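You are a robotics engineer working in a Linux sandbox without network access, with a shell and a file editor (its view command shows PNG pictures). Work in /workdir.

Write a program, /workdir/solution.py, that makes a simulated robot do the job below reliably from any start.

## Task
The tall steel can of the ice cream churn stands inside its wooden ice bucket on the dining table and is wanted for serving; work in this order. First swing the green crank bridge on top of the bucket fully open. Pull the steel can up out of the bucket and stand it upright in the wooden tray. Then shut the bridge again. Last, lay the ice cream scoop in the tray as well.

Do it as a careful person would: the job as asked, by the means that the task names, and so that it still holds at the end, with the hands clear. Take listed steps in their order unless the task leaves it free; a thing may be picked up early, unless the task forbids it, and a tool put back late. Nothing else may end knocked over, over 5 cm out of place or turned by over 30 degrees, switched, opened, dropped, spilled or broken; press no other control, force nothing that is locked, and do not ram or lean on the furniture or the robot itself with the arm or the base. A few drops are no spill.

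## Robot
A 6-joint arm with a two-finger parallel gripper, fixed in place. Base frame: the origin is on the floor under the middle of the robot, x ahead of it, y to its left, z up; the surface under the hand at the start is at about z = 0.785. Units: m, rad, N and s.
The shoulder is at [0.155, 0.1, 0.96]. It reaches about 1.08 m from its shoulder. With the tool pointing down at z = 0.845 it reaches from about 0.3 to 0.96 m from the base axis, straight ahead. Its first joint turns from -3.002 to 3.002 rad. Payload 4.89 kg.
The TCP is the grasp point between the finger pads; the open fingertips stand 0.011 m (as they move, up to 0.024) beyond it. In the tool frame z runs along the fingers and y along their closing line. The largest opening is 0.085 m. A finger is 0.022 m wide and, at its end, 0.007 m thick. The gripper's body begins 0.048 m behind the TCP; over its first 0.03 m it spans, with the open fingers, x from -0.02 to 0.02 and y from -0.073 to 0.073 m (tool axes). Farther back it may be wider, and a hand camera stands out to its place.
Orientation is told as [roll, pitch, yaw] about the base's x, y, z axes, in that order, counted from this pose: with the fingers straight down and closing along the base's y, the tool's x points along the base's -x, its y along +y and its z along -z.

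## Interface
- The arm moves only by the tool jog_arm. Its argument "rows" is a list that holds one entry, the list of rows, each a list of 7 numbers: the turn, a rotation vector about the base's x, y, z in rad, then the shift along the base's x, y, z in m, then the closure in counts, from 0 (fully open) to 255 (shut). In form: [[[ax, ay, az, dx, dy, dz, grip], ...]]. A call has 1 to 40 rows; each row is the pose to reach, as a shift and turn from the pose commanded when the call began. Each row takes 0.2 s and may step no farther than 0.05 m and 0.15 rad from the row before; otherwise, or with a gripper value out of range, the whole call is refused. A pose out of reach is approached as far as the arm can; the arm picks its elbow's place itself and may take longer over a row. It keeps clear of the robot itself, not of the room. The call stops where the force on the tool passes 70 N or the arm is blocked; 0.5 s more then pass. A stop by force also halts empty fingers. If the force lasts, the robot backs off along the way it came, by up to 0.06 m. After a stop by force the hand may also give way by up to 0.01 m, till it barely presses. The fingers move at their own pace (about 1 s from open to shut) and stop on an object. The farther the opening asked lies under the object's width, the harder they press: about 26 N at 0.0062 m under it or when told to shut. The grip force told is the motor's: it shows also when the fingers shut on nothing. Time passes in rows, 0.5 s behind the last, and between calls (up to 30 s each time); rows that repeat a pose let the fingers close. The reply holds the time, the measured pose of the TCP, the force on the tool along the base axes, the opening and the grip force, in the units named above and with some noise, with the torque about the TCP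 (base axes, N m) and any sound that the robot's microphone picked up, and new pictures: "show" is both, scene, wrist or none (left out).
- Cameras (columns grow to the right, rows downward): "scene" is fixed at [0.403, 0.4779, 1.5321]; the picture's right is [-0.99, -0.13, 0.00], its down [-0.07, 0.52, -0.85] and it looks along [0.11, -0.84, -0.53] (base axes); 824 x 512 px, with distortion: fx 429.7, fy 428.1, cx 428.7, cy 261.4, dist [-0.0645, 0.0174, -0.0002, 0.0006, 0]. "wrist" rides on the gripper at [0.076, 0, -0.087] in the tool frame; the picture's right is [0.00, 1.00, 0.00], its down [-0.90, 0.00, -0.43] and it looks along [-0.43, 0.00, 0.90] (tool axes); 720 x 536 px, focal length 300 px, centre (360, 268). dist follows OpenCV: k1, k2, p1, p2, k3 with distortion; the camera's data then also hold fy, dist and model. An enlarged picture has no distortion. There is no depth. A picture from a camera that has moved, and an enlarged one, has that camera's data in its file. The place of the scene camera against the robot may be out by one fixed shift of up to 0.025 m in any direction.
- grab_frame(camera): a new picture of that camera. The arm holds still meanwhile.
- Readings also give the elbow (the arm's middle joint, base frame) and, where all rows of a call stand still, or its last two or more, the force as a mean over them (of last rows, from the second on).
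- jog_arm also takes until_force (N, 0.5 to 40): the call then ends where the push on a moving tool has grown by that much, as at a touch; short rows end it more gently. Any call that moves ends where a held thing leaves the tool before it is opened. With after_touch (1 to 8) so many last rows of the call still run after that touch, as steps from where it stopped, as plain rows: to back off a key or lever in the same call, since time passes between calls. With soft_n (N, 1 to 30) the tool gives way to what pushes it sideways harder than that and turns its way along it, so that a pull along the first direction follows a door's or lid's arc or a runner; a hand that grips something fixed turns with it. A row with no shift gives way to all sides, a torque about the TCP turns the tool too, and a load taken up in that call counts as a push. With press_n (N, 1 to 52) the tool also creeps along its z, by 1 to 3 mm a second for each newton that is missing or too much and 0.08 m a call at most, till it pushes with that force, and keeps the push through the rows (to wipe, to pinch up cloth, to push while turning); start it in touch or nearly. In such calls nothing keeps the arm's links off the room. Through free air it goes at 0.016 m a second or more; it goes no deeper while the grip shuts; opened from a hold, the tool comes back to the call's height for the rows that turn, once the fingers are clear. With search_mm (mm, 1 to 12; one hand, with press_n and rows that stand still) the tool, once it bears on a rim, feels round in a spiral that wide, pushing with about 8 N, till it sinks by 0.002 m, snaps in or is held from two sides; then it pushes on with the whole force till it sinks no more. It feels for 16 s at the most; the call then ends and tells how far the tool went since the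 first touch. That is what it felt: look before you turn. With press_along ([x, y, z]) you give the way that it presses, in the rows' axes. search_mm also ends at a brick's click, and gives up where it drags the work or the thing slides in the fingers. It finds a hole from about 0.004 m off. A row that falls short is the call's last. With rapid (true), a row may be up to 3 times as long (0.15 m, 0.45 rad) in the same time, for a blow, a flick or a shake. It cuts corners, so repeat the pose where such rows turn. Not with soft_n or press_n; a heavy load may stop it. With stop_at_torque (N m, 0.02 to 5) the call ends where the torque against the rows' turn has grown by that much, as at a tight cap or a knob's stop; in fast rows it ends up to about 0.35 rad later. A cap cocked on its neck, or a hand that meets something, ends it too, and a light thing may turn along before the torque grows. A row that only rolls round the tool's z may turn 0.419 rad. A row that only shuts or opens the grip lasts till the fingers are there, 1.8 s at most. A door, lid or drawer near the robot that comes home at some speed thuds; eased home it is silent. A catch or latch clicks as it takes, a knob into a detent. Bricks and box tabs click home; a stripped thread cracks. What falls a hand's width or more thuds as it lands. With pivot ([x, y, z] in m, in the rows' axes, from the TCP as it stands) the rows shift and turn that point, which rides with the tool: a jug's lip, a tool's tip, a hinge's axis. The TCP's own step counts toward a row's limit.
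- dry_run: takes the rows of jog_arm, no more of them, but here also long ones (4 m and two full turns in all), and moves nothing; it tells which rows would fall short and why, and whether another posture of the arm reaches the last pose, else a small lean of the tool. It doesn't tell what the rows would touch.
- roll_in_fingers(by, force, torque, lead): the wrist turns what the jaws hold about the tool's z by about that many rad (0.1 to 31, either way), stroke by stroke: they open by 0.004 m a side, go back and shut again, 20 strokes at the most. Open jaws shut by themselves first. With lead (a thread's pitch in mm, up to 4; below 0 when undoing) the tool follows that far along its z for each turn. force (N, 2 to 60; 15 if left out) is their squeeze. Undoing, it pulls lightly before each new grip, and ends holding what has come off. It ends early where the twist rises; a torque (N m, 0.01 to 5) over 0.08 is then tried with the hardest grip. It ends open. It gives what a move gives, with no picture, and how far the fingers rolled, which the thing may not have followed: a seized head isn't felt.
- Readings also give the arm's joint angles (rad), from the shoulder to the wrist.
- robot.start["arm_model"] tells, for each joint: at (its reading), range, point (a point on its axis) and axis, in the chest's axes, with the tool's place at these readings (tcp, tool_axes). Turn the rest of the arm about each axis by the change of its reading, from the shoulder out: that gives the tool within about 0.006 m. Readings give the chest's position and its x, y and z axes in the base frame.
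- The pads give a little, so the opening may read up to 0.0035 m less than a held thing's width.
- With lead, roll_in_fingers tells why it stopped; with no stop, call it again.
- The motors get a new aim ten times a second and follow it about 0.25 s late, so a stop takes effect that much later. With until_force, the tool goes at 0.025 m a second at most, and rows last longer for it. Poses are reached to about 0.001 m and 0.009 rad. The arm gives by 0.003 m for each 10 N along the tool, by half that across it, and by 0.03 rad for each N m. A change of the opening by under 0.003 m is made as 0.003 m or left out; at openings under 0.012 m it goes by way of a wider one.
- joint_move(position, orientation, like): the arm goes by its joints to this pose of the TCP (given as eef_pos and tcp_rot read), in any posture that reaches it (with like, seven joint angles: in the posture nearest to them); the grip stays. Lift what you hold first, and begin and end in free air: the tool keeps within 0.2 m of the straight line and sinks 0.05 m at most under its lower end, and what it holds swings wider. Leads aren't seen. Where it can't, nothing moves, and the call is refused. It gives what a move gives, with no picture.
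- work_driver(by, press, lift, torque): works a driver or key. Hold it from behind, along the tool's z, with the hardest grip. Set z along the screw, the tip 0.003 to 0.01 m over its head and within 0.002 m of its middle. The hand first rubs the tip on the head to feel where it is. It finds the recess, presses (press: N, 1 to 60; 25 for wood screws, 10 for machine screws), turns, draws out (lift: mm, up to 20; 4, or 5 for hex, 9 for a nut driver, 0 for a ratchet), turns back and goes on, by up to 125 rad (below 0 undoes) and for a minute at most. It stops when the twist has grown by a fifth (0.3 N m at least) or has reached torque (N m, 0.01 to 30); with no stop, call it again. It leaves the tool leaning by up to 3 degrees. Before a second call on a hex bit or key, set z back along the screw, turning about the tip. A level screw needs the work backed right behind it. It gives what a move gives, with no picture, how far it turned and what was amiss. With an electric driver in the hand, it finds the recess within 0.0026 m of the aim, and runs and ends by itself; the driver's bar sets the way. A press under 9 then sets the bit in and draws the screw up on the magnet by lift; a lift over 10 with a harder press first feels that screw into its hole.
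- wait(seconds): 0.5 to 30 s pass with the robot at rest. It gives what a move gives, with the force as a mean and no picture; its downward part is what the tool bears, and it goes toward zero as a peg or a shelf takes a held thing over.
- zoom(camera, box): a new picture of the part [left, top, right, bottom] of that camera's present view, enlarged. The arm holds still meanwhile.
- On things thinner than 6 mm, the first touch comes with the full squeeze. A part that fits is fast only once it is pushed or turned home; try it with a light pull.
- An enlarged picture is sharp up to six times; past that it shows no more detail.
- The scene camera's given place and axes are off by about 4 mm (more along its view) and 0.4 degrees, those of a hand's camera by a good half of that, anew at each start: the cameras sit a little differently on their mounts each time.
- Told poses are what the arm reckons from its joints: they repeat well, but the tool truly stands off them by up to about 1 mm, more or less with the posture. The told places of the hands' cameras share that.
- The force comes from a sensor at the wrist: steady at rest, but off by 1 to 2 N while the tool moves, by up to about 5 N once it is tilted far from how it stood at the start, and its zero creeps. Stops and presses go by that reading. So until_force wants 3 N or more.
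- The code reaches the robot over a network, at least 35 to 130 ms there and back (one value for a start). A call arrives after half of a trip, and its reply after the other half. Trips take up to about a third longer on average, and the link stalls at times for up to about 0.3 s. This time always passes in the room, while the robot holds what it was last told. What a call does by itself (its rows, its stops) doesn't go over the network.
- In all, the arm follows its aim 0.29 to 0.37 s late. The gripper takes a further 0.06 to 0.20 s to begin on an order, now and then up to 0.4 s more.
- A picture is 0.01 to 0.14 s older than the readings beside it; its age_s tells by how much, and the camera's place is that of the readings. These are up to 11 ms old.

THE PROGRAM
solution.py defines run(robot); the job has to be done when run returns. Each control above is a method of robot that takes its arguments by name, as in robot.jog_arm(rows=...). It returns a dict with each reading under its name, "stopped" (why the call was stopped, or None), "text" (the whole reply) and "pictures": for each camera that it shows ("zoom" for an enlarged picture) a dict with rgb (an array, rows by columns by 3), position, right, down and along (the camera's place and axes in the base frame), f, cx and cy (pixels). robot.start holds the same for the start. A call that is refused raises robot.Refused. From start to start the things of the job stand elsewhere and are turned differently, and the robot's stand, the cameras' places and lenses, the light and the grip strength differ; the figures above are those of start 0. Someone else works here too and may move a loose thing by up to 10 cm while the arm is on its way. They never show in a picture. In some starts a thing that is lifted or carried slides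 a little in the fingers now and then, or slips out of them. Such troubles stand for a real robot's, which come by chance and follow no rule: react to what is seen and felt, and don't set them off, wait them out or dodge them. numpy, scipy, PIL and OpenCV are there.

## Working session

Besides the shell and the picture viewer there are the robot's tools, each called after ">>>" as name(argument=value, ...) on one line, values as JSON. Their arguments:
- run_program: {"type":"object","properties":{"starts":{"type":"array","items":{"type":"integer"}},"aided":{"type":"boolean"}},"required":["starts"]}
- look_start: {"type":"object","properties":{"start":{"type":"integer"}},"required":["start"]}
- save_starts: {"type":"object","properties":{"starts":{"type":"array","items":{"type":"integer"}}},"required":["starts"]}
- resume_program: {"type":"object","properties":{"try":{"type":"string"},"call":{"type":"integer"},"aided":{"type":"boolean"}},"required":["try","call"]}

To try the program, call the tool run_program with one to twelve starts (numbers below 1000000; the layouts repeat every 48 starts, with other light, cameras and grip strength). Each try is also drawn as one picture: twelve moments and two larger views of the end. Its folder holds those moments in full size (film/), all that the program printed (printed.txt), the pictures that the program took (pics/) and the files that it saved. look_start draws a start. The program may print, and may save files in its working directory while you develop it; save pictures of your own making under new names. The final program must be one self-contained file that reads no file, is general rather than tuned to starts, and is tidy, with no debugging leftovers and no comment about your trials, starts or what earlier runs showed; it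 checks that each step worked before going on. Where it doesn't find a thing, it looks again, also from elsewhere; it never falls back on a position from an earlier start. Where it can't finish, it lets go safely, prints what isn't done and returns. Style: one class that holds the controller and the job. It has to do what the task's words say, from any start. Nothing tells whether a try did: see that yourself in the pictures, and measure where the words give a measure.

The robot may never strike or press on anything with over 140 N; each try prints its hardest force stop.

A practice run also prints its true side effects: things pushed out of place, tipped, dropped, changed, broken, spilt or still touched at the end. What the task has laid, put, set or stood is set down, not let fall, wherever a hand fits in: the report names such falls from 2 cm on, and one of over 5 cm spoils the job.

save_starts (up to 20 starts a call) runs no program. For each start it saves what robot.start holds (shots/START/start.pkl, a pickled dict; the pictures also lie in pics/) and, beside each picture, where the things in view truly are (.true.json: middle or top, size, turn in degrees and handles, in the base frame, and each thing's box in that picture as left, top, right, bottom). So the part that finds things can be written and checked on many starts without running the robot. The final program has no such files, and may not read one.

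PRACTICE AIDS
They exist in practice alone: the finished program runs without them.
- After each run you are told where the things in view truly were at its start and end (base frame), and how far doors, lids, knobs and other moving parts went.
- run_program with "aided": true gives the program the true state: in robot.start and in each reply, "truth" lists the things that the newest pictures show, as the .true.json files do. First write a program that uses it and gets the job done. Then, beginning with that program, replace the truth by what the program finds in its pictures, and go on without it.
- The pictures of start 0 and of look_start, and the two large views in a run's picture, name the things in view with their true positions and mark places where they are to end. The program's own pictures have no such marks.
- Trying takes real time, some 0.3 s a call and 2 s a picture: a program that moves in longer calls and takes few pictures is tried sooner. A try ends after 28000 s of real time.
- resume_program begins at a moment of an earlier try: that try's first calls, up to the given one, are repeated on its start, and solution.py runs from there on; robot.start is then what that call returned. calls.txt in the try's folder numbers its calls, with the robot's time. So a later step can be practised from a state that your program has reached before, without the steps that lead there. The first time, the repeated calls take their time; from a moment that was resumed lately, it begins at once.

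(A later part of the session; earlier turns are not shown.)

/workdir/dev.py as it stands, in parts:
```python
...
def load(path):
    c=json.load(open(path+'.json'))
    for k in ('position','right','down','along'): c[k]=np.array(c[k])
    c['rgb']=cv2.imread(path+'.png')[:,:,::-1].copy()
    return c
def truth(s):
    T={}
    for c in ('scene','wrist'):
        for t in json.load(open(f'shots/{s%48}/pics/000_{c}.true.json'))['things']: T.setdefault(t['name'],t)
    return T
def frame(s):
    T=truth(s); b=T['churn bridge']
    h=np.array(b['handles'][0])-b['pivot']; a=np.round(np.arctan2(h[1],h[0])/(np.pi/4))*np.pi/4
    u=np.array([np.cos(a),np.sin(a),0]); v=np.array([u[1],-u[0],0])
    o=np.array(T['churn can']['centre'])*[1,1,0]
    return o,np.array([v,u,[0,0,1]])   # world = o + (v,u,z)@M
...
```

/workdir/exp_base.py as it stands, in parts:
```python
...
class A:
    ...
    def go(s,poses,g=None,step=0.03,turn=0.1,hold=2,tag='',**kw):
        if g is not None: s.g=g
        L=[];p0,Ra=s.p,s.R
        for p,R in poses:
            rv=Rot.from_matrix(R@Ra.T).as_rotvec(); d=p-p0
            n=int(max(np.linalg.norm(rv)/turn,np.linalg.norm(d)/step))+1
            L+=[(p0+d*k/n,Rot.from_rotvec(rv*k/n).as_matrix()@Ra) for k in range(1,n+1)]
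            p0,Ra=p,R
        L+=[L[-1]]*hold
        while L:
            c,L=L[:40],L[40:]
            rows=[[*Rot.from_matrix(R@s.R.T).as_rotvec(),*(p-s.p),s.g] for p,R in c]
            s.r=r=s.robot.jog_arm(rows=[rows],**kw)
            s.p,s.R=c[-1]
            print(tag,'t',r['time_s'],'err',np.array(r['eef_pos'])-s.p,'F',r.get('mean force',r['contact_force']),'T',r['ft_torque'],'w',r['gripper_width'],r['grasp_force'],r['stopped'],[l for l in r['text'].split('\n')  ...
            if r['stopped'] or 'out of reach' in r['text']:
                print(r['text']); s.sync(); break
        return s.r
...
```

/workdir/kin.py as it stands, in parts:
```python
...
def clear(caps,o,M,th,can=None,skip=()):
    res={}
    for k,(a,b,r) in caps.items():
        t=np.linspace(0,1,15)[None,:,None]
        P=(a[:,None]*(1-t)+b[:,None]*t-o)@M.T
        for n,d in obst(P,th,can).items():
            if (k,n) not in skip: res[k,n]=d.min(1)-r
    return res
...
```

```bash
cd /workdir; df -h . | tail -1; free -g | head -2; cat > core.py <<'EOF'
"""Open the churn's bridge, stand its can in the tray, shut the bridge, and lay the scoop in the tray.

A pose is [x, y, z, yaw, roll, pitch] of the TCP. With no roll and pitch the fingers point down and close
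across the yaw's direction, with the camera behind them. A place is [x, y, heading] of a thing on the table.
The churn heads from its hinge to the bridge's free end, the scoop from its tail to its bowl.
"""
import itertools

import cv2
import numpy as np
from scipy.spatial.transform import Rotation

TABLE = 0.785
CLUTTER_TOP = TABLE + 0.18
FLOOR = 0.009

UPPER_ARM, FOREARM, SIDE_OFFSET, WRIST_OFFSET, HAND_LENGTH = 0.425, 0.392, 0.134, 0.1, 0.242
CAMERA = np.array([0.076, 0.0, -0.087])
FULL_OPENING = 0.085

BUCKET_RADIUS, BUCKET_TOP = 0.12, TABLE + 0.2
HINGE_OFFSET, HINGE_Z = 0.14, TABLE + 0.208
BAR_LENGTH, BAR_WIDTH = 0.285, 0.04
BRIDGE_BOXES = np.array([
    [[-0.01, -0.02, -0.007], [0.286, 0.02, 0.007]],
    [[0.11, -0.03, -0.012], [0.17, 0.03, 0.03]],
    [[0.125, -0.014, 0.0], [0.235, 0.014, 0.062]],
    [[0.205, -0.015, 0.0], [0.235, 0.015, 0.145]]])
OPEN, REGRIP = np.radians(105), np.radians(72)
CAN_RADIUS, CAN_HEIGHT, DASHER_HEIGHT = 0.049, 0.165, 0.19
TRAY_HALF, TRAY_TOP = np.array([0.165, 0.12]), TABLE + 0.04
SCOOP_HALF, HANDLE_RADIUS, BOWL_RADIUS, SCOOP_GRIP = 0.095, 0.013, 0.024, -0.028

BAR_OPENING, CAN_OPENING, SCOOP_OPENING = 0.062, 0.02, 0.046
YAWS = np.radians(np.arange(0, 360, 15))
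UP = np.array([0, 0, 1.0, 0, 0, 0])
TRIES = 6


class ChurnJob:
    """Drives the arm through the job, by the wrist camera and the force sensor."""

    def __init__(self, robot):
        self.robot = robot
        self.reading = robot.start
        model = robot.start["arm_model"]
        self.shoulder = np.add(robot.start["chest position"], model["point"][0])
        self.limits = np.delete(model["range"], 2, axis=0)
        self.pose = self.measured_pose()
        self.opening = FULL_OPENING
        self.churn = self.tray = self.scoop = self.can = None
        self.angle = 0.0
        self.load = np.zeros((0, 4))
        self.taken_at = None

    # ------------------------------------------------------------------ geometry

    @staticmethod
    def axes(poses):
        """The tool's axes, as columns, for one pose or many."""
        return Rotation.from_euler("ZXY", poses[..., 3:]).as_matrix() * [-1, 1, -1]

    @staticmethod
    def grid(*values):
        """Every combination of the values, one to a row."""
        return np.stack(np.meshgrid(*map(np.atleast_1d, values), indexing="ij"), -1).reshape(-1, len(values))

    @staticmethod
    def to_base(place, points):
        """Points given along, left of and above a place, in the base frame."""
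        (x, y, heading), (a, b, z) = np.moveaxis(place, -1, 0), np.moveaxis(points, -1, 0)
        cos, sin = np.cos(heading), np.sin(heading)
        return np.stack(np.broadcast_arrays(x + cos * a - sin * b, y + sin * a + cos * b, z), -1)

    @staticmethod
    def to_place(place, points):
        """How far points lie along and left of a place."""
        cos, sin = np.cos(place[2]), np.sin(place[2])
        return (points[..., :2] - place[:2]) @ np.array([[cos, -sin], [sin, cos]])

    @staticmethod
    def swung(points, angle):
        """Points given along, across and over the bar from its hinge, in the churn's frame."""
        along, across, over = np.moveaxis(points, -1, 0)
        cos, sin = np.cos(angle), np.sin(angle)
        return np.stack(np.broadcast_arrays(
            along * cos - over * sin - HINGE_OFFSET, across, along * sin + over * cos + HINGE_Z), -1)

    def inside_tray(self, points):
        """How far points lie inside the tray's walls."""
        return (TRAY_HALF - np.abs(self.to_place(self.tray, points))).min(-1)

    def ground(self, point):
        """The height of what a thing at this point stands on."""
        in_bucket = np.hypot(*self.to_place(self.churn, point)) < BUCKET_RADIUS
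        return TABLE + FLOOR * (in_bucket or self.inside_tray(point) > 0)

    def bearing(self, point):
        return np.arctan2(point[1] - self.shoulder[1], point[0] - self.shoulder[0])

    # ------------------------------------------------------------------ arm model and clearance

    def posture(self, poses):
        """Joint angles, spare reach and the links, as (start, end, radius, balls), with the elbow up."""
        x, y, z = np.moveaxis(self.axes(poses), -1, 0)
        wrist = poses[:, :3] - HAND_LENGTH * z - self.shoulder
        offset = np.clip(SIDE_OFFSET / np.hypot(wrist[:, 0], wrist[:, 1]), -1, 1)
        turn = np.arctan2(wrist[:, 1], wrist[:, 0]) - np.arcsin(offset)
        out = np.stack([np.cos(turn), np.sin(turn), 0 * turn], -1)
        side = np.cross(UP[:3], out)
        link = np.cross(z, side)
        link /= np.linalg.norm(link, axis=1, keepdims=True)
        knee = wrist - WRIST_OFFSET * link
        far, high = (knee * out).sum(1), knee[:, 2]
        span = np.hypot(far, high)
        bend = np.arccos(np.clip((span ** 2 - UPPER_ARM ** 2 - FOREARM ** 2) / (2 * UPPER_ARM * FOREARM), -1, 1))
        lift = np.arctan2(far, high) - np.arctan2(FOREARM * np.sin(bend), UPPER_ARM + FOREARM * np.cos(bend))
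        joints = np.stack([turn, lift, bend, lift + bend + np.arctan2(link[:, 2], (link * out).sum(1)),
                           np.arccos((z * side).sum(1)), np.arctan2((y * link).sum(1), -(x * link).sum(1))], -1)
        elbow = UPPER_ARM * (np.sin(lift)[:, None] * out + np.cos(lift)[:, None] * UP[:3])
        links = [(0.138 * side, elbow + 0.138 * side, 0.054, 8),
                 (elbow + 0.01 * side, elbow + 0.15 * side, 0.06, 3),
                 (elbow + 0.007 * side, knee - 0.127 * side, 0.043, 11),
                 (knee - 0.14 * side, knee, 0.044, 4),
                 (knee - 0.025 * link, wrist, 0.044, 4),
                 (wrist - 0.025 * z, wrist + 0.145 * z, 0.044, 5)]
        return joints, UPPER_ARM + FOREARM - span, links

    @staticmethod
    def hand(opening):
        """Balls [x, y, z, radius] in the tool frame that cover the fingers and the camera."""
        half = opening / 2
        finger = [[half + 0.002, 0.012, 0.012], [half + 0.005, -0.008, 0.013],
                  [half + 0.014, -0.03, 0.018], [half / 2 + 0.033, -0.062, 0.021]]
        return np.array([[0, sign * y, z, radius] for sign in (1, -1) for y, z, radius in finger]
                        + [[0.08, 0, -0.098, 0.03], [0.045, 0, -0.1, 0.03]])

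    def gaps(self, poses, balls, angle, can):
        """The clearance of each part of the arm and of the balls at the tool, and the room left to the joints."""
        joints, spare, links = self.posture(poses)
        points = np.concatenate(
            [self.shoulder + np.linspace(start, end, count, axis=1) for start, end, _, count in links]
            + [poses[:, None, :3] + balls[:, :3] @ self.axes(poses).transpose(0, 2, 1)], axis=1)
        radii = np.concatenate([np.full(count, radius) for _, _, radius, count in links] + [balls[:, 3]])
        height = points[..., 2]

        def beside(distance, top):
            return np.hypot(np.maximum(distance, 0), np.maximum(height - top, 0))

        def around(point):
            return np.linalg.norm(points[..., :2] - point[:2], axis=-1)

        solid, free = [np.ones_like(height)], [0.3 - around(self.shoulder)]
        if self.churn is not None:
            solid.append(beside(np.abs(around(self.churn) - BUCKET_RADIUS), BUCKET_TOP) - 0.005)
            free.append(0.25 - around(self.churn))
            along, across = np.moveaxis(self.to_place(self.churn, points) + [HINGE_OFFSET, 0], -1, 0)
            cos, sin, over = np.cos(angle), np.sin(angle), height - HINGE_Z
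            on_bar = np.stack([along * cos + over * sin, across, over * cos - along * sin], -1)
            solid += [np.linalg.norm(on_bar - np.clip(on_bar, *box), axis=-1) for box in BRIDGE_BOXES]
        if self.tray is not None:
            inside = self.inside_tray(points)
            solid.append(beside(np.abs(inside + 0.005), TRAY_TOP) - 0.005)
            free.append(inside + 0.09)
        if self.scoop is not None:
            along, across = np.moveaxis(np.abs(self.to_place(self.scoop, points)), -1, 0)
            free.append(0.09 - np.hypot(np.maximum(along - 0.04, 0), across))
        if can is not None:
            solid.append(beside(around(can) - CAN_RADIUS, TABLE + FLOOR + DASHER_HEIGHT))
            free.append(0.15 - around(can))
        clutter = np.maximum(height - CLUTTER_TOP, np.max(free, 0)) - radii
        clutter = np.maximum(clutter, 0.015 + 0.1 * clutter)
        stops = 0.25 * np.minimum(joints - self.limits[:, 0], self.limits[:, 1] - joints)
        return np.c_[np.minimum(np.min(solid, 0) - radii, clutter), stops, 2 * spare - 0.002,
                     np.hypot(*(poses[:, :2] - self.shoulder[:2]).T) - 0.24]

    def risk(self, poses, balls, angle, can):
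        """A cost for each pose that is small in free air and passes 1 at a touch or at the arm's limits."""
        gaps = self.gaps(poses.reshape(-1, 6), balls, angle, can)
        return np.exp(-np.maximum(gaps, -0.1) / 0.008).sum(1).reshape(poses.shape[:-1])

    def unwound(self, pose):
        """The same pose, with its yaw counted within the travel of the last joint."""
        joints = self.posture(pose[None])[0][0]
        turns = np.round((joints[0] - joints[5] - pose[3]) / (2 * np.pi))
        return pose + [0, 0, 0, 2 * np.pi * turns, 0, 0]

    # ------------------------------------------------------------------ motion

    def measured_pose(self):
        turn = Rotation.from_euler("xyz", self.reading["tcp_rot"])
        return self.unwound(np.r_[self.reading["eef_pos"], turn.as_euler("ZXY")])

    def move(self, poses, opening=None, step=0.03, settle=2, **options):
        """Go in straight lines through the poses; tell whether the tool got there."""
        self.opening = self.opening if opening is None else opening
        grip = round(255 * (1 - self.opening / FULL_OPENING))
        path = [self.pose]
        for pose in map(self.unwound, np.atleast_2d(poses)):
            change = pose - path[-1]
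            count = int(max(np.linalg.norm(change[:3]), np.abs(change[3:]).sum() / 4) / step) + 1
            path += list(np.linspace(path[-1], pose, count + 1)[1:])
        path += path[-1:] * settle
        for first in range(1, len(path), 25):
            part = np.array(path[first:first + 25])
            turns = Rotation.from_matrix(self.axes(part) @ self.axes(self.pose).T).as_rotvec()
            rows = [[*turn, *shift, grip] for turn, shift in
                    zip(turns.tolist(), (part[:, :3] - self.pose[:3]).tolist())]
            self.reading = self.robot.jog_arm(rows=[rows], **options)
            self.pose = part[-1]
            if self.reading["stopped"] or np.linalg.norm(self.reading["eef_pos"] - self.pose[:3]) > 0.006:
                self.pose = self.measured_pose()
                return False
        return True

    def feel(self, poses, force=5):
        """Creep through the poses and stop at a touch; tell whether the way was free."""
        return self.move(poses, step=0.004, settle=0, until_force=force)

    def set_fingers(self, opening, shift=0):
        self.move(self.pose + shift, opening, settle=4)

    def holds(self, narrowest, widest):
        return narrowest < self.reading["gripper_width"] < widest and self.reading["grasp_force"] > 5

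    def travel(self, goal, opening=None, step=0.03):
        """Go to a pose by two via points, chosen to keep the arm and its load clear."""
        start, goal = self.pose, self.unwound(goal)
        balls = np.r_[self.hand(max(self.opening, opening or 0)), self.load]
        random = np.random.default_rng(0)
        best = np.linspace(start, goal, 4)
        for spread in (0.16, 0.12, 0.08, 0.05, 0.03, 0.02):
            routes = np.repeat(best[None], 40, axis=0)
            routes[1:, 1:3, :4] += random.normal(0, spread, (39, 2, 4)) * [1, 1, 1, 3]
            lengths = np.linalg.norm(np.diff(routes, axis=1) * [1, 1, 1, 0.1, 0.1, 0.1], axis=-1)
            samples = np.linspace(routes[:, :-1], routes[:, 1:], 14, axis=2)
            risks = self.risk(samples, balls, self.angle, self.can)
            chosen = np.argmin((lengths * (risks.mean(-1) + 0.02)).sum(1) + 0.02 * risks.max((1, 2)))
            best = routes[chosen]
        gaps = self.gaps(samples[chosen].reshape(-1, 6), balls, self.angle, self.can).min(1)
        if gaps.min() < min(gaps[0], 0) - 0.002:
            raise RuntimeError("there is no clear way for the arm")
        return self.move(np.repeat(best[1:], 2, axis=0), opening, step)

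    def picture(self):
        self.reading = self.robot.grab_frame(camera="wrist")
        return self.reading["pictures"]["wrist"]

    def look_at(self, target, distance, yaws, pitches=(0.1,)):
        """Take a picture from the handiest of these attitudes, with the target clear of the fingers."""
        poses = self.grid(0.0, 0.0, 0.0, yaws, 0.0, pitches)
        poses[:, :3] = target - self.axes(poses) @ (CAMERA + distance * np.array([-0.11, 0, 0.994]))
        turns = np.abs([self.unwound(pose)[3] - self.pose[3] for pose in poses])
        balls = np.r_[self.hand(self.opening), self.load]
        self.travel(poses[np.argmin(self.risk(poses, balls, self.angle, self.can) + 0.01 * turns)])
        return self.picture()

    def look_over(self, bearing):
        """Take a picture of the table in this direction, from high above."""
        above = self.to_base(np.r_[self.shoulder[:2], bearing], [0.48, 0, TABLE + 0.58])
        self.travel(np.r_[above, bearing, 0, -0.15], FULL_OPENING)
        return self.picture()

    #VISION

    # ------------------------------------------------------------------ finding the things

    def survey(self):
        """Find the churn, the tray and the scoop, looking round as far as it takes."""
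        picture, ahead = self.robot.start["pictures"]["wrist"], self.bearing(self.pose)
        for turn in (0, 0.6, -0.6, 1.2, -1.2, None):
            rough = self.spot_bar(picture)
            if rough is not None and self.locate_churn(rough):
                break
            if turn is None:
                raise RuntimeError("the churn was not found")
            picture = self.look_over(ahead + turn)
        pictures = []
        for turn in (0, 0.5, -0.4, 0.25, 0.9, -0.8):
            pictures.append(self.look_over(self.bearing(self.churn) + turn))
            if len(pictures) > 1:
                self.tray = self.spot_tray(pictures)
                self.scoop = self.spot_scoop(pictures)
                if self.tray is not None and self.scoop is not None:
                    return
        if self.tray is None:
            raise RuntimeError("the tray was not found")

    def locate_churn(self, rough):
        """Look straight down on the shut bridge for its place and its free end."""
        for turn, distance in ((0, 0.42), (1.2, 0.45), (-1.2, 0.45)):
            picture = self.look_at(np.r_[rough[:2], HINGE_Z], distance, self.bearing(rough) + turn)
            self.churn = self.see_churn(picture, rough)
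            if self.churn is not None:
                return True
        return False

    def locate_bridge(self):
        """Look at the bridge aslant for the churn's place and the bridge's angle."""
        for turn, distance in ((0.5, 0.4), (0.25, 0.42), (0.75, 0.42)):
            middle = self.to_base(self.churn, self.swung(np.array([0.14, 0, 0]), self.angle))
            picture = self.look_at(middle, distance, self.churn[2] + np.array([-turn, turn]),
                                   0.1 + np.array([0.7, 0.85]) * np.sin(self.angle))
            if self.see_bridge(picture, free_angle=True):
                return
        raise RuntimeError("the bridge was not found")

    def locate_can(self, near):
        for turn, distance in ((0, 0.27), (1.5, 0.3), (-1.5, 0.36), (3.1, 0.42)):
            picture = self.look_at(np.r_[near[:2], TABLE + FLOOR + CAN_HEIGHT], distance,
                                   self.pose[3] + turn + np.linspace(-1.2, 1.2, 9), (0.1, -0.15, 0.35))
            self.can = self.see_can(picture, near, 0.45 * distance)
            if self.can is not None:
                return
        raise RuntimeError("the can was not found standing upright")

    def locate_scoop(self, near):
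        """Look for the scoop where it should be, and then all over the table."""
        for turn in (None, None, 0, 0.6, -0.4):
            if turn is not None:
                near = self.spot_scoop([self.look_over(self.bearing(self.churn) + turn + side) for side in (0, 0.3)])
            if near is not None:
                picture = self.look_at(np.r_[near[:2], TABLE], 0.36, YAWS, (0.1, -0.15, -0.35, 0.35))
                self.scoop = self.see_scoop(picture, near, 0.14, np.pi)
                if self.scoop is not None:
                    return
        raise RuntimeError("the scoop was not found")

    def locate_tray(self):
        pictures = [self.look_over(self.bearing(self.tray) + turn) for turn in (-0.15, 0.15)]
        found = self.spot_tray(pictures)
        if found is None:
            raise RuntimeError("the tray was not found")
        self.tray = found

    # ------------------------------------------------------------------ the bridge

    def bar_pose(self, angle, upper):
        """The grip on the bar's free end, for the lower or the upper part of its swing."""
        slant, over = (np.radians(115), 0.0) if upper else (np.radians(60), 0.003)
        point = self.to_base(self.churn, self.swung(np.array([BAR_LENGTH, 0, over]), angle))
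        return np.r_[point, self.churn[2], 0, slant - angle]

    def clear_of_bar(self, pose):
        """The pose from which the fingers slide onto the bar."""
        back = np.array([0.06, 0, 0.04]) if self.angle > np.pi / 4 else np.array([0.065, 0, 0.045])
        return pose + np.r_[self.to_base(np.array([0, 0, self.churn[2]]), back), 0, 0, 0]

    def swing_bridge(self, opening):
        """Take the bar's end and lead it round the hinge to its stop; tell whether it stayed in the fingers."""
        upper = self.angle > REGRIP - 0.05 if opening else self.angle > REGRIP + 0.05
        self.travel(self.clear_of_bar(self.bar_pose(self.angle, upper)), BAR_OPENING)
        before = self.churn
        if not self.see_bridge(self.picture(), free_angle=False):
            return False
        if np.hypot(*(self.churn - before)[:2]) > 0.015:
            return False
        self.move(self.clear_of_bar(self.bar_pose(self.angle, upper)))
        led = self.feel(self.bar_pose(self.angle, upper))
        strokes = [(False, REGRIP), (True, OPEN + 0.015)] if opening else [(True, REGRIP), (False, 0.04)]
        for part, goal in strokes[upper == opening:]:
            if led and part != upper:
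                self.set_fingers(BAR_OPENING)
                led = self.move(self.bar_pose(self.angle, part))
            led = led and self.lead_bar(goal, part)
        if led and not opening:
            led = not self.feel(self.bar_pose(-0.05, False), force=9)
            self.angle = 0.0
        self.angle = min(self.angle, OPEN)
        self.set_fingers(BAR_OPENING)
        self.move(self.clear_of_bar(self.pose), step=0.015)
        return led

    def lead_bar(self, goal, upper):
        self.set_fingers(0.0)
        if not self.holds(BAR_WIDTH - 0.007, BAR_WIDTH + 0.005):
            return False
        angles = np.linspace(self.angle, goal, int(abs(goal - self.angle) / 0.05) + 2)[1:]
        arrived = self.move([self.bar_pose(angle, upper) for angle in angles])
        along = self.to_place(self.churn, self.pose)[0] + HINGE_OFFSET
        self.angle = goal if arrived else np.arctan2(self.pose[2] - HINGE_Z, along)
        return arrived and self.holds(BAR_WIDTH - 0.007, BAR_WIDTH + 0.005)

    def open_bridge(self):
        for _ in range(TRIES):
            led = self.swing_bridge(opening=True)
            self.locate_bridge()
            if led and self.angle > OPEN - 0.1:
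                return
        raise RuntimeError("the bridge did not open fully")

    def shut_bridge(self):
        led = False
        for _ in range(TRIES):
            self.locate_bridge()
            if led and self.angle < 0.1:
                self.angle = 0.0
                return
            led = self.swing_bridge(opening=False)
        raise RuntimeError("the bridge did not shut")

    # ------------------------------------------------------------------ the can

    def can_poses(self, places, ground, side, pitch):
        """Pinches of the can's wall, on the left or right of each place's heading."""
        offset = [0.008 * np.sin(pitch), side * CAN_RADIUS, ground + CAN_HEIGHT - 0.005 * np.sin(pitch)]
        return np.c_[self.to_base(places, np.array(offset)), places[:, 2], np.tile([0, pitch], (len(places), 1))]

    def can_spots(self):
        """Spots for the can in the tray, each with a cost for standing near a wall or in the scoop's way."""
        room = TRAY_HALF - CAN_RADIUS - 0.016
        spots = self.to_base(self.tray, self.grid(np.linspace(-1, 1, 7) * room[0], np.linspace(-1, 1, 4) * room[1], 0))
        costs = 0.05 * np.exp(-(self.inside_tray(spots) - CAN_RADIUS - 0.016) / 0.01)
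        if self.scoop is not None:
            costs += self.plan_scoop(spots)[0]
        return spots, costs

    def plan_can_place(self, spots, costs, side, pitch, yaw):
        """The cheapest pose that stands the can in the tray, held this way."""
        places = np.c_[np.repeat(spots[:, :2], len(YAWS), axis=0), np.tile(YAWS, len(spots))]
        poses = self.can_poses(places, TABLE + FLOOR, side, pitch)
        total = np.repeat(costs, len(YAWS)) + 0.005 * (1 - np.cos(places[:, 2] - yaw))
        total += sum(self.risk(poses + rise * UP, self.hand(CAN_OPENING), self.angle, None) for rise in (0, 0.08))
        return total.min(), poses[total.argmin()], places[total.argmin()]

    def plan_can(self, spots, costs):
        """The way to pinch the can that serves best both for taking it and for standing it in the tray."""
        plans = []
        for side, pitch in itertools.product((1, -1), np.radians([0, 15, 30, 40])):
            poses = self.can_poses(self.grid(*self.can[:2], YAWS), self.ground(self.can), side, pitch)
            total = sum(self.risk(poses + rise * UP, self.hand(CAN_OPENING), self.angle, None) for rise in (0, 0.23))
            yaw = YAWS[total.argmin()]
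            cost = total.min() + self.plan_can_place(spots, costs, side, pitch, yaw)[0] + 0.2 * pitch ** 2
            plans.append((cost, side, pitch, yaw))
        return min(plans)[1:]

    def take_can(self, side, pitch, yaw):
        """Pinch the can's wall and draw it up clear of the bucket; tell whether it is in the fingers."""
        def pinch():
            return self.can_poses(np.array([[*self.can[:2], yaw]]), self.ground(self.can), side, pitch)[0]

        self.travel(pinch() + 0.08 * UP, CAN_OPENING)
        seen = self.see_can(self.picture(), self.can, 0.03)
        if seen is None or np.hypot(*(seen - self.can)[:2]) > 0.012:
            return False
        self.can = seen
        inward = np.r_[self.to_base(np.array([0, 0, yaw]), np.array([0, -0.002 * side, 0])), 0, 0, 0]
        self.move(pinch() + 0.06 * UP)
        if self.feel(pinch()):
            self.picture()
            self.set_fingers(0.0, inward)
        if not self.holds(0.003, 0.013):
            self.set_fingers(CAN_OPENING)
            self.move(self.pose + 0.08 * UP, step=0.015)
            return False
        heights = self.ground(self.can) + np.array([0.025, 0.075, 0.125])
        self.take_up(self.grid(*self.can[:2], heights, CAN_RADIUS + 0.003))
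        centring = np.r_[self.churn[:2] - self.can[:2], 0, 0, 0, 0]
        centring *= np.linalg.norm(centring) < BUCKET_RADIUS
        self.can = None
        self.move(self.pose + [0.015 * UP, 0.06 * UP + centring, 0.23 * UP + centring], step=0.015)
        return True

    def serve_can(self):
        near = self.churn
        for _ in range(TRIES):
            self.locate_can(near)
            if self.inside_tray(self.can) > CAN_RADIUS - 0.006:
                return
            spots, costs = self.can_spots()
            side, pitch, yaw = self.plan_can(spots, costs)
            near = self.can
            if self.take_can(side, pitch, yaw):
                self.carry(lambda: self.plan_can_place(*self.can_spots(), side, pitch, yaw)[1], (0.003, 0.013))
                outward = np.r_[self.to_base(np.array([0, 0, self.pose[3]]), np.array([0, 0.002 * side, 0])), 0, 0, 0]
                near = self.can = self.release(CAN_OPENING, outward)
        raise RuntimeError("the can could not be stood in the tray")

    # ------------------------------------------------------------------ the scoop

    def scoop_poses(self, places, ground, flip, pitch, rolls):
        """Grips across the scoop's handle, with the lowest corner of the fingers just over the ground."""
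        places, rolls = np.repeat(places, len(rolls), axis=0), np.tile(rolls, len(places))
        poses = np.c_[self.to_base(places, np.array([SCOOP_GRIP, 0, ground + HANDLE_RADIUS])),
                      places[:, 2] + flip * np.pi, rolls, np.full(len(rolls), pitch)]
        room = HANDLE_RADIUS - 0.002 - 0.011 * abs(np.sin(pitch)) - (SCOOP_OPENING / 2 + 0.005) * np.abs(np.sin(rolls))
        poses[:, :3] -= (0.023 - room / np.cos(pitch))[:, None] * self.axes(poses)[..., 2]
        return poses

    def scoop_in_tray(self, places):
        """How far a scoop at each of these places lies inside the tray's walls."""
        ends = self.to_base(places[..., None, :], np.array([[SCOOP_HALF - BOWL_RADIUS, 0, 0], [0.008 - SCOOP_HALF, 0, 0]]))
        return (self.inside_tray(ends) - [BOWL_RADIUS, 0.01]).min(-1)

    def plan_scoop_place(self, cans, flip, pitch, roll):
        """For each spot of the can, the cost and the pose of the best way to lay the scoop beside it."""
        spots = self.grid(np.linspace(-0.12, 0.12, 11), np.linspace(-0.08, 0.08, 9), YAWS)
        places = np.c_[self.to_base(self.tray, spots)[:, :2], spots[:, 2] + self.tray[2]]
        places = places[self.scoop_in_tray(places) > 0.012]
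        rolls = roll + np.array([0, -0.2, 0.2])
        rolls = rolls[np.abs(rolls) < 0.25]
        poses = self.scoop_poses(places, TABLE + FLOOR, flip, pitch, rolls)
        places = np.repeat(places, len(rolls), axis=0)
        balls = self.hand(SCOOP_OPENING)
        costs = self.risk(poses, balls, 0.0, None) + self.risk(poses + 0.08 * UP, balls, 0.0, None)
        costs += poses[:, 4] ** 2 + 0.2 * np.exp(-self.scoop_in_tray(places) / 0.01)
        fit = np.argsort(costs)[:400]
        poses, costs = poses[fit], costs[fit]
        body = self.to_base(places[fit, None], self.grid(np.linspace(-0.08, 0.07, 5), 0, 0))
        hand = poses[:, None, :3] + balls[:, :3] @ self.axes(poses).transpose(0, 2, 1)
        wrist = poses[:, None, :3] - np.array([0.09, 0.13, 0.17])[:, None] * self.axes(poses)[:, None, :, 2]
        points = np.concatenate([body, hand, wrist], axis=1)[..., :2]
        radii = np.r_[np.full(5, BOWL_RADIUS), balls[:, 3], np.full(3, 0.044)] + CAN_RADIUS
        gaps = np.linalg.norm(points - cans[:, None, None, :2], axis=-1) - radii
        total = costs + np.exp(-gaps / 0.008).sum(-1)
        return total.min(1), poses[total.argmin(1)]

    def plan_scoop(self, cans):
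        """For each spot of the can, the cost of moving the scoop, and the grip (flip, pitch, roll) that does it best."""
        grips, costs = [], []
        rolls = np.radians([0, -7, 7, -14, 14])
        for flip, pitch in itertools.product((0, 1), np.radians([0, -20, 15, 30, 40])):
            poses = self.scoop_poses(self.scoop[None], self.ground(self.scoop), flip, pitch, rolls)
            taking = self.risk(poses, self.hand(SCOOP_OPENING), 0.0, None) + 3 * rolls ** 2 + 0.2 * pitch ** 2
            if not costs or taking.min() < np.min(costs, axis=0).max():
                grips.append((flip, pitch, rolls[taking.argmin()]))
                costs.append(taking.min() + self.plan_scoop_place(cans, *grips[-1])[0])
        return np.min(costs, axis=0), [grips[index] for index in np.argmin(costs, axis=0)]

    def hover(self, pose, rise):
        """A pose over this one, drawn toward the robot as far as the arm's reach asks."""
        toward = np.r_[self.shoulder[:2] - pose[:2], 0, 0, 0, 0]
        poses = pose + rise * UP + np.outer(np.linspace(0, 0.05, 11), toward)
        return poses[np.argmax(self.posture(poses)[1] > 0.006)]

    def take_scoop(self, flip, pitch, roll):
        """Grip the scoop by its handle and lift it; tell whether it is in the fingers."""
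        def grip():
            return self.scoop_poses(self.scoop[None], self.ground(self.scoop), flip, pitch, [roll])[0]

        self.travel(self.hover(grip(), 0.12), SCOOP_OPENING)
        seen = self.see_scoop(self.picture(), self.scoop, 0.03, 0.3)
        if seen is None or np.hypot(*(seen - self.scoop)[:2]) > 0.015:
            return False
        self.scoop = seen
        self.move(grip() + 0.05 * UP)
        self.feel(grip())
        if self.pose[2] < grip()[2] + 0.004:
            self.picture()
            self.set_fingers(0.0)
        if not self.holds(0.015, 0.032):
            self.set_fingers(SCOOP_OPENING)
            self.move(self.hover(self.pose, 0.1), step=0.015)
            return False
        body = self.to_base(self.scoop, self.grid(np.linspace(-0.07, 0.07, 5), 0, self.ground(self.scoop) + HANDLE_RADIUS))
        self.take_up(np.c_[body, np.full(5, BOWL_RADIUS)])
        self.move(self.hover(self.pose, 0.1), step=0.015)
        return True

    def serve_scoop(self):
        near = self.scoop
        for _ in range(TRIES):
            self.locate_scoop(near)
            if self.scoop_in_tray(self.scoop) > -0.004:
                return
            grip = self.plan_scoop(self.can[None])[1][0]
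            near = self.scoop
            if self.take_scoop(*grip):
                turn = self.scoop[2] - self.pose[3]
                self.carry(lambda: self.plan_scoop_place(self.can[None], *grip)[1][0], (0.015, 0.032))
                near = np.r_[self.release(SCOOP_OPENING)[:2], self.pose[3] + turn]
        raise RuntimeError("the scoop could not be laid in the tray")

    # ------------------------------------------------------------------ carrying

    def take_up(self, balls):
        """Count these balls, given in the base frame, as the hand's load from now on."""
        self.load = np.c_[(balls[:, :3] - self.pose[:3]) @ self.axes(self.pose), balls[:, 3]]
        self.taken_at = self.pose

    def carry(self, plan, widths):
        """Bring the load to the pose that the plan gives and lower it until the tray bears it."""
        for _ in range(TRIES):
            if not self.holds(*widths):
                return
            pose = plan()
            if not self.travel(self.hover(pose, 0.08), step=0.02):
                continue
            before = self.tray
            self.see_tray(self.picture())
            if np.abs(self.tray - before)[:2].max() > 0.01:
                continue
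            self.move(pose + 0.05 * UP, step=0.015)
            self.feel(pose - 0.012 * UP, force=4)
            if self.pose[2] < pose[2] + 0.022:
                return
            self.move(self.hover(pose, 0.08), step=0.015)
        raise RuntimeError("there is no room to set the load down in the tray")

    def release(self, opening, shift=0):
        """Open the fingers and rise from the load; tell where it was left."""
        left = self.pose[:3] + self.axes(self.pose) @ self.load[:, :3].mean(0)
        self.load = self.load[:0]
        self.set_fingers(opening, shift)
        self.move([self.pose + 0.04 * UP, self.hover(self.pose, 0.09)], step=0.012)
        return left

    def let_go(self):
        """Put back what the fingers hold, open them and rise."""
        if len(self.load):
            try:
                self.travel(self.hover(self.taken_at, 0.06), step=0.02)
            except RuntimeError:
                pass
            self.feel(np.r_[self.pose[:2], self.taken_at[2] - 0.02, self.pose[3:]], force=4)
            self.release(self.reading["gripper_width"] + 0.016)

    def run(self):
        steps = [("open the bridge", self.open_bridge), ("stand the can in the tray", self.serve_can),
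                 ("shut the bridge", self.shut_bridge), ("lay the scoop in the tray", self.serve_scoop)]
        try:
            self.survey()
            while steps:
                steps[0][1]()
                steps.pop(0)
            print("The job is done.")
        except (RuntimeError, self.robot.Refused) as trouble:
            print(f"Stopped because {trouble}. Not done: {', '.join(name for name, _ in steps)}.")
            self.let_go()


def run(robot):
    ChurnJob(robot).run()
EOF
cat > fake.py <<'EOF'
"""kinematic fake robot: checks plans against the true obstacles"""
import sys,time,pickle,numpy as np, importlib
from scipy.spatial.transform import Rotation as Rot
import dev,kin,core
from core import *
np.set_printoptions(precision=3,suppress=True,linewidth=200)
class Fake:
    class Refused(Exception): pass
    def __init__(s,st):
        s.start=pickle.load(open(f'shots/{st}/start.pkl','rb'))
    def grab_frame(s,camera): return dict(s.job.reading,pictures={'wrist':None})
def true_obst(P):
    seg,cyl=kin.seg,kin.cyl
    return {'jug':cyl(P,np.array([0.04,0.32]),0.062,0.96),'glass':cyl(P,np.array([0.52,0.38]),0.04,0.88),'pine':cyl(P,np.array([0.53,-0.5]),0.06,1.05),
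       'chair':np.min([seg(P,np.array([v,-0.055,z]),np.array([v,-0.42,z])) for v,z in ((-0.385,1.18),(-0.36,1.12),(-0.33,1.05),(-0.3,0.98))],0)-0.025}
class J(ChurnJob):
    def setup(s,st,dsc=(0,0,0),dcan=(0,0),dtray=(0,0,0)):
        s.st=st; T=dev.truth(st); s.o,s.M=dev.frame(st)
        s.T=dict(churn=np.r_[s.o[:2],np.arctan2(s.M[1,1],s.M[1,0])],tray=np.r_[T['wooden tray']['top'][:2],np.radians(T['wooden tray']['yaw'])]+dtray,
            scoop=np.r_[T['ice cream scoop']['centre'][:2],np.radians(T['ice cream scoop']['yaw'])]+dsc,can=np.r_[s.o[:2]+dcan,0])
        s.worst={}; s.rows=0; s.notes=[]; s.path=[]
    def move(s,poses,opening=None,step=0.03,settle=2,**o):
        if opening is not None: s.opening=opening
        path=[s.pose]
        for p in map(s.unwound,np.atleast_2d(poses)):
            n=int(max(np.linalg.norm((p-path[-1])[:3]),np.abs((p-path[-1])[3:]).sum()/4)/0.01)+1
            s.rows+=n*0.01/step
            path+=list(np.linspace(path[-1],p,n+1)[1:])
        path=np.array(path); s.pose=path[-1]; s.path.append(path)
        import inspect
        st=[f.function for f in inspect.stack()[1:6]]
        who='/'.join(st[:2] if st[0]!='travel' else st[:3])
        q,spare,links=s.posture(path); balls=np.r_[s.hand(max(s.opening,0.01)),s.load]
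        pts=np.concatenate([s.shoulder+np.linspace(a,b,2*c,axis=1) for a,b,_,c in links]+[path[:,None,:3]+balls[:,:3]@s.axes(path).transpose(0,2,1)],1)
        rad=np.concatenate([np.full(2*c,r) for _,_,r,c in links]+[balls[:,3]])
        def note(k,v):
            if v<s.worst.get(k,(9,))[0]: s.worst[k]=(v,who)
        for k,d in true_obst((pts-s.o)@s.M.T).items(): note(k,(d-rad).min())
        note('reach',spare.min()); note('joint',np.minimum(q-s.limits[:,0],s.limits[:,1]-q)[:,[0,1,3,4,5]].min())
        if 'bridge' not in ''.join(st[:2])+'' and 'lead_bar' not in st or st[0]=='travel':
            g=s.gaps(path,balls,s.angle,s.can if st[0]=='travel' or 'scoop' in ''.join(st) else None)
            note('arm',g[:,:35].min())
            if st[0]=='travel': note('hand',g[:,35:-8].min())
            else: note('hand2',g[:,35:45].min())
        s.reading=dict(s.reading,eef_pos=s.pose[:3])
        return not (o.get('until_force') in (9,4))
    def holds(s,a,b): return True
    def release(s,opening,shift=0):
        left=s.pose[:3]+s.axes(s.pose)@s.load[:,:3].mean(0); s.pose=s.pose+0.012*UP
        if opening==CAN_OPENING: s.T['can']=left; s.notes.append('can@%s pitch %.0f'%((s.M@(left-s.o))[:2],np.degrees(s.pose[5])))
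        else:
            s.T['scoop']=np.r_[left[:2],s.pose[3]+s.scoop[2]-s.taken_at[3]]
            s.notes.append('scoop@%s %.0f flip %d rp %s pickroll %.0f'%((s.M@(left-s.o))[:2],np.degrees(s.T['scoop'][2]-s.churn[2]+np.pi/2)%360,np.cos(s.scoop[2]-s.taken_at[3])<0,np.degrees(s.pose[4:]).round(),np.degrees(s.taken_at[4])))
        return super().release(opening,shift)
    def spot_bar(s,p): return s.T['churn']
    def see_churn(s,p,r): return s.T['churn']
    def spot_tray(s,p): return s.T['tray']
    def spot_scoop(s,p): return s.T['scoop']
    def see_bridge(s,p,free_angle): return True
    def see_can(s,p,*a): return s.T['can']
    def see_scoop(s,p,*a): return s.T['scoop']
    def see_tray(s,p): return True
    def let_go(s):
        import traceback; s.notes.append('FAILED '+'/'.join(f.name for f in traceback.extract_tb(sys.exc_info()[2])))
def one(st,**kw):
    t=time.time(); r=Fake(st); j=J(r); r.job=j; j.setup(st,**kw)
    import io,contextlib
    with contextlib.redirect_stdout(io.StringIO()) as f: j.run()
    lim=dict(reach=0.002,joint=0.05,hand2=0.008)
    print(st,'%.0fs rows %d'%(time.time()-t,j.rows),'; '.join(j.notes),'|',' '.join('%s=%.3f(%s)'%(k,*v) for k,v in j.worst.items() if v[0]<lim.get(k,0.018)),flush=True)
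    return j
if __name__=='__main__':
    for st in map(int,sys.argv[1:]): one(st)
EOF
OMP_NUM_THREADS=1 python fake.py 0 3 11 34 35 12
```

```text
/dev/vda        252G  1.8G   80G   3% /
               total        used        free      shared  buff/cache   available
Mem:               3           0           3           0           0           3Traceback (most recent call last):
  File "/workdir/fake.py", line 73, in <module>
    for st in map(int,sys.argv[1:]): one(st)
                                     ~~~^^^^
  File "/workdir/fake.py", line 68, in one
    with contextlib.redirect_stdout(io.StringIO()) as f: j.run()
                                                         ~~~~~^^
  File "/workdir/core.py", line 624, in run
    steps[0][1]()
    ~~~~~~~~~~~^^
  File "/workdir/core.py", line 386, in open_bridge
    led = self.swing_bridge(opening=True)
  File "/workdir/core.py", line 361, in swing_bridge
    for part, goal in strokes[upper == opening:]:
                      ~~~~~~~^^^^^^^^^^^^^^^^^^^
TypeError: slice indices must be integers or None or have an __index__ method
```

```bash
cd /workdir; sed -i 's/strokes\[upper == opening:\]/strokes[int(upper == opening):]/' core.py; (OMP_NUM_THREADS=1 python fake.py 0 3 11 > o1.txt 2>&1 &) ; OMP_NUM_THREADS=1 python fake.py 34 35 12; sleep 3; cat o1.txt
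```

```text
34 0s rows 0 FAILED run/survey/locate_churn/look_at/travel | 
35 4s rows 508 can@[ 0.392 -0.146] pitch 15; scoop@[ 0.264 -0.201] 75 flip 0 rp [-3. 15.] pickroll -14 | arm=0.014(feel/take_scoop) hand=0.015(travel/carry/serve_scoop)
12 4s rows 508 can@[ 0.392 -0.146] pitch 15; scoop@[ 0.263 -0.201] 255 flip 0 rp [11. 15.] pickroll 0 | arm=0.016(feel/take_scoop) hand=0.013(travel/carry/serve_scoop)
0 4s rows 584 can@[ 0.427 -0.18 ] pitch 15; scoop@[ 0.288 -0.2  ] 300 flip 1 rp [0. 0.] pickroll 0 | 
3 4s rows 519 can@[ 0.425 -0.146] pitch 15; scoop@[ 0.264 -0.2  ] 255 flip 1 rp [0. 0.] pickroll 0 | hand=0.014(travel/carry/serve_scoop)
11 0s rows 0 FAILED run/survey/locate_churn/look_at/travel | 
```

```bash
cd /workdir; python - <<'EOF'
s=open('core.py').read()
s=s.replace("""        for turn, distance in ((0, 0.42), (1.2, 0.45), (-1.2, 0.45)):
            picture = self.look_at(np.r_[rough[:2], HINGE_Z], distance, self.bearing(rough) + turn)""","""        for turn, distance in ((0, 0.38), (1.6, 0.42), (-1.6, 0.42)):
            yaws = self.bearing(rough) + turn + np.linspace(-1.2, 1.2, 7)
            picture = self.look_at(np.r_[rough[:2], HINGE_Z], distance, yaws, (0.1, -0.1))""")
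open('core.py','w').write(s)
EOF
cat > all.sh <<'EOF'
export OMP_NUM_THREADS=1 OPENBLAS_NUM_THREADS=1
python $1 $(seq 0 2 47) > o1.txt 2>&1 &
python $1 $(seq 1 2 47) > o2.txt 2>&1
wait
cat o1.txt o2.txt | sort -n
EOF
bash all.sh fake.py
```

```text
0 4s rows 588 can@[ 0.427 -0.18 ] pitch 15; scoop@[ 0.288 -0.2  ] 300 flip 1 rp [0. 0.] pickroll 0 | 
1 4s rows 538 can@[ 0.427 -0.18 ] pitch 15; scoop@[ 0.288 -0.2  ] 300 flip 1 rp [0. 0.] pickroll 0 | 
2 4s rows 473 can@[ 0.391 -0.146] pitch 15; scoop@[ 0.287 -0.201] 300 flip 1 rp [-11.   0.] pickroll 0 | 
3 4s rows 521 can@[ 0.425 -0.146] pitch 15; scoop@[ 0.264 -0.2  ] 255 flip 1 rp [0. 0.] pickroll 0 | hand=0.014(travel/carry/serve_scoop)
4 4s rows 477 can@[ 0.425 -0.146] pitch 15; scoop@[ 0.264 -0.2  ] 255 flip 1 rp [0. 0.] pickroll 0 | hand=0.016(travel/carry/serve_scoop)
5 4s rows 481 can@[ 0.391 -0.146] pitch 15; scoop@[ 0.263 -0.201] 255 flip 0 rp [11. 15.] pickroll 0 | arm=0.017(take_scoop/serve_scoop) hand=0.014(travel/carry/serve_scoop)
6 5s rows 472 can@[ 0.391 -0.146] pitch 15; scoop@[ 0.287 -0.201] 300 flip 1 rp [-11.   0.] pickroll 0 | 
7 5s rows 478 can@[ 0.425 -0.146] pitch 15; scoop@[ 0.288 -0.2  ] 300 flip 1 rp [0. 0.] pickroll 0 | hand=0.015(travel/carry/serve_scoop)
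8 5s rows 545 can@[ 0.427 -0.18 ] pitch 15; scoop@[ 0.288 -0.2  ] 300 flip 1 rp [0. 0.] pickroll 0 | 
9 5s rows 576 can@[ 0.427 -0.18 ] pitch 15; scoop@[ 0.288 -0.2  ] 300 flip 1 rp [0. 0.] pickroll 0 | 
10 5s rows 504 can@[ 0.425 -0.146] pitch 15; scoop@[ 0.264 -0.2  ] 255 flip 1 rp [0. 0.] pickroll 0 | 
11 4s rows 496 can@[ 0.258 -0.145] pitch 30; scoop@[ 0.312 -0.26 ] 195 flip 0 rp [ 0. 15.] pickroll 0 | chair=-0.027(travel/carry/serve_scoop) arm=0.008(feel/take_scoop) hand=0.017(travel/look_at/locate_scoop)
12 4s rows 511 can@[ 0.392 -0.146] pitch 15; scoop@[ 0.263 -0.201] 255 flip 0 rp [11. 15.] pickroll 0 | arm=0.016(feel/take_scoop) hand=0.013(travel/carry/serve_scoop)
13 4s rows 495 can@[ 0.425 -0.146] pitch 15; scoop@[ 0.287 -0.201] 255 flip 0 rp [11. 15.] pickroll 0 | hand=0.015(travel/carry/serve_scoop)
14 4s rows 475 can@[ 0.425 -0.146] pitch 15; scoop@[ 0.264 -0.2  ] 255 flip 1 rp [0. 0.] pickroll 0 | 
15 4s rows 560 can@[ 0.427 -0.18 ] pitch 15; scoop@[ 0.288 -0.2  ] 300 flip 1 rp [0. 0.] pickroll 0 | 
16 4s rows 479 can@[ 0.425 -0.146] pitch 15; scoop@[ 0.288 -0.2  ] 300 flip 1 rp [0. 0.] pickroll 0 | 
17 4s rows 516 can@[ 0.425 -0.146] pitch 15; scoop@[ 0.264 -0.2  ] 255 flip 1 rp [0. 0.] pickroll 0 | arm=0.016(feel/take_scoop) hand=0.014(travel/carry/serve_scoop)
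18 4s rows 542 can@[ 0.427 -0.18 ] pitch 15; scoop@[ 0.288 -0.2  ] 285 flip 1 rp [-4.  0.] pickroll 7 | hand=0.017(travel/take_scoop/serve_scoop)
19 4s rows 476 can@[ 0.425 -0.146] pitch 15; scoop@[ 0.288 -0.2  ] 285 flip 1 rp [-7.  0.] pickroll -7 | hand=0.015(travel/carry/serve_scoop)
20 4s rows 524 can@[ 0.391 -0.146] pitch 15; scoop@[ 0.287 -0.201] 300 flip 1 rp [-11.   0.] pickroll 0 | hand=0.016(travel/carry/serve_scoop)
21 4s rows 480 can@[ 0.391 -0.146] pitch 15; scoop@[ 0.263 -0.201] 255 flip 0 rp [11. 15.] pickroll 0 | hand=0.016(travel/carry/serve_scoop)
22 4s rows 490 can@[ 0.425 -0.146] pitch 15; scoop@[ 0.288 -0.2  ] 300 flip 1 rp [0. 0.] pickroll 0 | 
23 3s rows 491 can@[ 0.392 -0.146] pitch 15; scoop@[ 0.287 -0.201] 300 flip 1 rp [-11.   0.] pickroll 0 | hand=0.015(travel/carry/serve_scoop)
24 4s rows 500 can@[ 0.425 -0.146] pitch 15; scoop@[ 0.288 -0.18 ] 240 flip 1 rp [ -7. -20.] pickroll -7 | arm=0.013(feel/take_scoop) hand=0.016(travel/take_scoop/serve_scoop)
25 4s rows 514 can@[ 0.425 -0.146] pitch 15; scoop@[ 0.288 -0.2  ] 285 flip 1 rp [-4.  0.] pickroll 7 | hand=0.014(travel/carry/serve_scoop)
26 4s rows 551 can@[ 0.427 -0.216] pitch 15; scoop@[ 0.288 -0.18 ] 45 flip 0 rp [ 0. 15.] pickroll 0 | 
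27 4s rows 532 can@[ 0.427 -0.18 ] pitch 15; scoop@[ 0.288 -0.2  ] 300 flip 1 rp [0. 0.] pickroll 0 | 
28 4s rows 598 can@[ 0.427 -0.18 ] pitch 15; scoop@[ 0.288 -0.2  ] 300 flip 1 rp [0. 0.] pickroll 0 | hand=0.015(travel/carry/serve_scoop)
29 4s rows 525 can@[ 0.425 -0.146] pitch 15; scoop@[ 0.264 -0.2  ] 255 flip 1 rp [0. 0.] pickroll 0 | 
30 4s rows 483 can@[ 0.425 -0.146] pitch 15; scoop@[ 0.288 -0.2  ] 300 flip 1 rp [0. 0.] pickroll 0 | 
31 4s rows 544 can@[ 0.427 -0.216] pitch 15; scoop@[ 0.264 -0.2  ] 255 flip 1 rp [ 4. 15.] pickroll -7 | arm=0.010(feel/take_scoop) hand=0.016(travel/take_scoop/serve_scoop)
32 4s rows 509 can@[ 0.425 -0.146] pitch 15; scoop@[ 0.288 -0.2  ] 285 flip 1 rp [-7.  0.] pickroll -7 | jug=0.015(travel/carry/serve_scoop) hand=0.017(travel/take_scoop/serve_scoop)
33 4s rows 583 can@[ 0.427 -0.18 ] pitch 15; scoop@[ 0.288 -0.2  ] 300 flip 1 rp [0. 0.] pickroll 0 | 
34 4s rows 515 can@[ 0.325 -0.145] pitch 30; scoop@[ 0.313 -0.259] 345 flip 1 rp [-7. 15.] pickroll -7 | chair=-0.003(travel/carry/serve_scoop) arm=0.015(feel/take_scoop) hand=0.015(travel/look_at/locate_scoop)
35 4s rows 509 can@[ 0.392 -0.146] pitch 15; scoop@[ 0.264 -0.201] 75 flip 0 rp [-3. 15.] pickroll -14 | arm=0.014(feel/take_scoop) hand=0.015(travel/carry/serve_scoop)
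36 4s rows 576 can@[ 0.427 -0.18 ] pitch 15; scoop@[ 0.287 -0.201] 255 flip 0 rp [11. 15.] pickroll 0 | jug=0.003(take_scoop/serve_scoop)
37 4s rows 489 can@[ 0.425 -0.182] pitch 15; scoop@[ 0.288 -0.2  ] 300 flip 1 rp [0. 0.] pickroll 0 | 
38 5s rows 575 can@[ 0.427 -0.18 ] pitch 15; scoop@[ 0.287 -0.201] 255 flip 0 rp [11. 15.] pickroll 0 | hand=0.016(travel/carry/serve_scoop)
39 4s rows 543 can@[ 0.427 -0.18 ] pitch 15; scoop@[ 0.288 -0.2  ] 300 flip 1 rp [3. 0.] pickroll 14 | arm=0.009(feel/take_scoop) hand=0.016(travel/take_scoop/serve_scoop)
40 2s rows 240 can@[ 0.392 -0.145] pitch 40; FAILED run/serve_can/locate_can/look_at/travel | arm=0.009(feel/take_can) hand2=0.003(feel/take_can)
41 2s rows 240 can@[ 0.392 -0.146] pitch 40; FAILED run/serve_can/locate_can/look_at/travel | arm=0.009(feel/take_can) hand2=0.003(feel/take_can)
42 4s rows 547 can@[ 0.427 -0.216] pitch 15; scoop@[ 0.288 -0.18 ] 45 flip 0 rp [ 0. 15.] pickroll 0 | arm=0.012(feel/take_scoop)
43 4s rows 560 can@[ 0.427 -0.18 ] pitch 15; scoop@[ 0.288 -0.2  ] 300 flip 1 rp [4. 0.] pickroll -7 | hand=0.016(travel/carry/serve_scoop)
44 3s rows 546 can@[ 0.427 -0.216] pitch 15; scoop@[ 0.264 -0.2  ] 255 flip 1 rp [ 4. 15.] pickroll -7 | arm=0.015(feel/take_scoop) hand=0.016(travel/take_scoop/serve_scoop)
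45 4s rows 548 can@[ 0.427 -0.18 ] pitch 15; scoop@[ 0.288 -0.2  ] 300 flip 1 rp [0. 0.] pickroll 0 | 
46 4s rows 499 can@[ 0.425 -0.146] pitch 15; scoop@[ 0.264 -0.2  ] 255 flip 1 rp [0. 0.] pickroll 0 | 
47 4s rows 530 can@[ 0.425 -0.146] pitch 15; scoop@[ 0.264 -0.2  ] 255 flip 1 rp [0. 0.] pickroll 0 | hand=0.015(travel/carry/serve_scoop)
```

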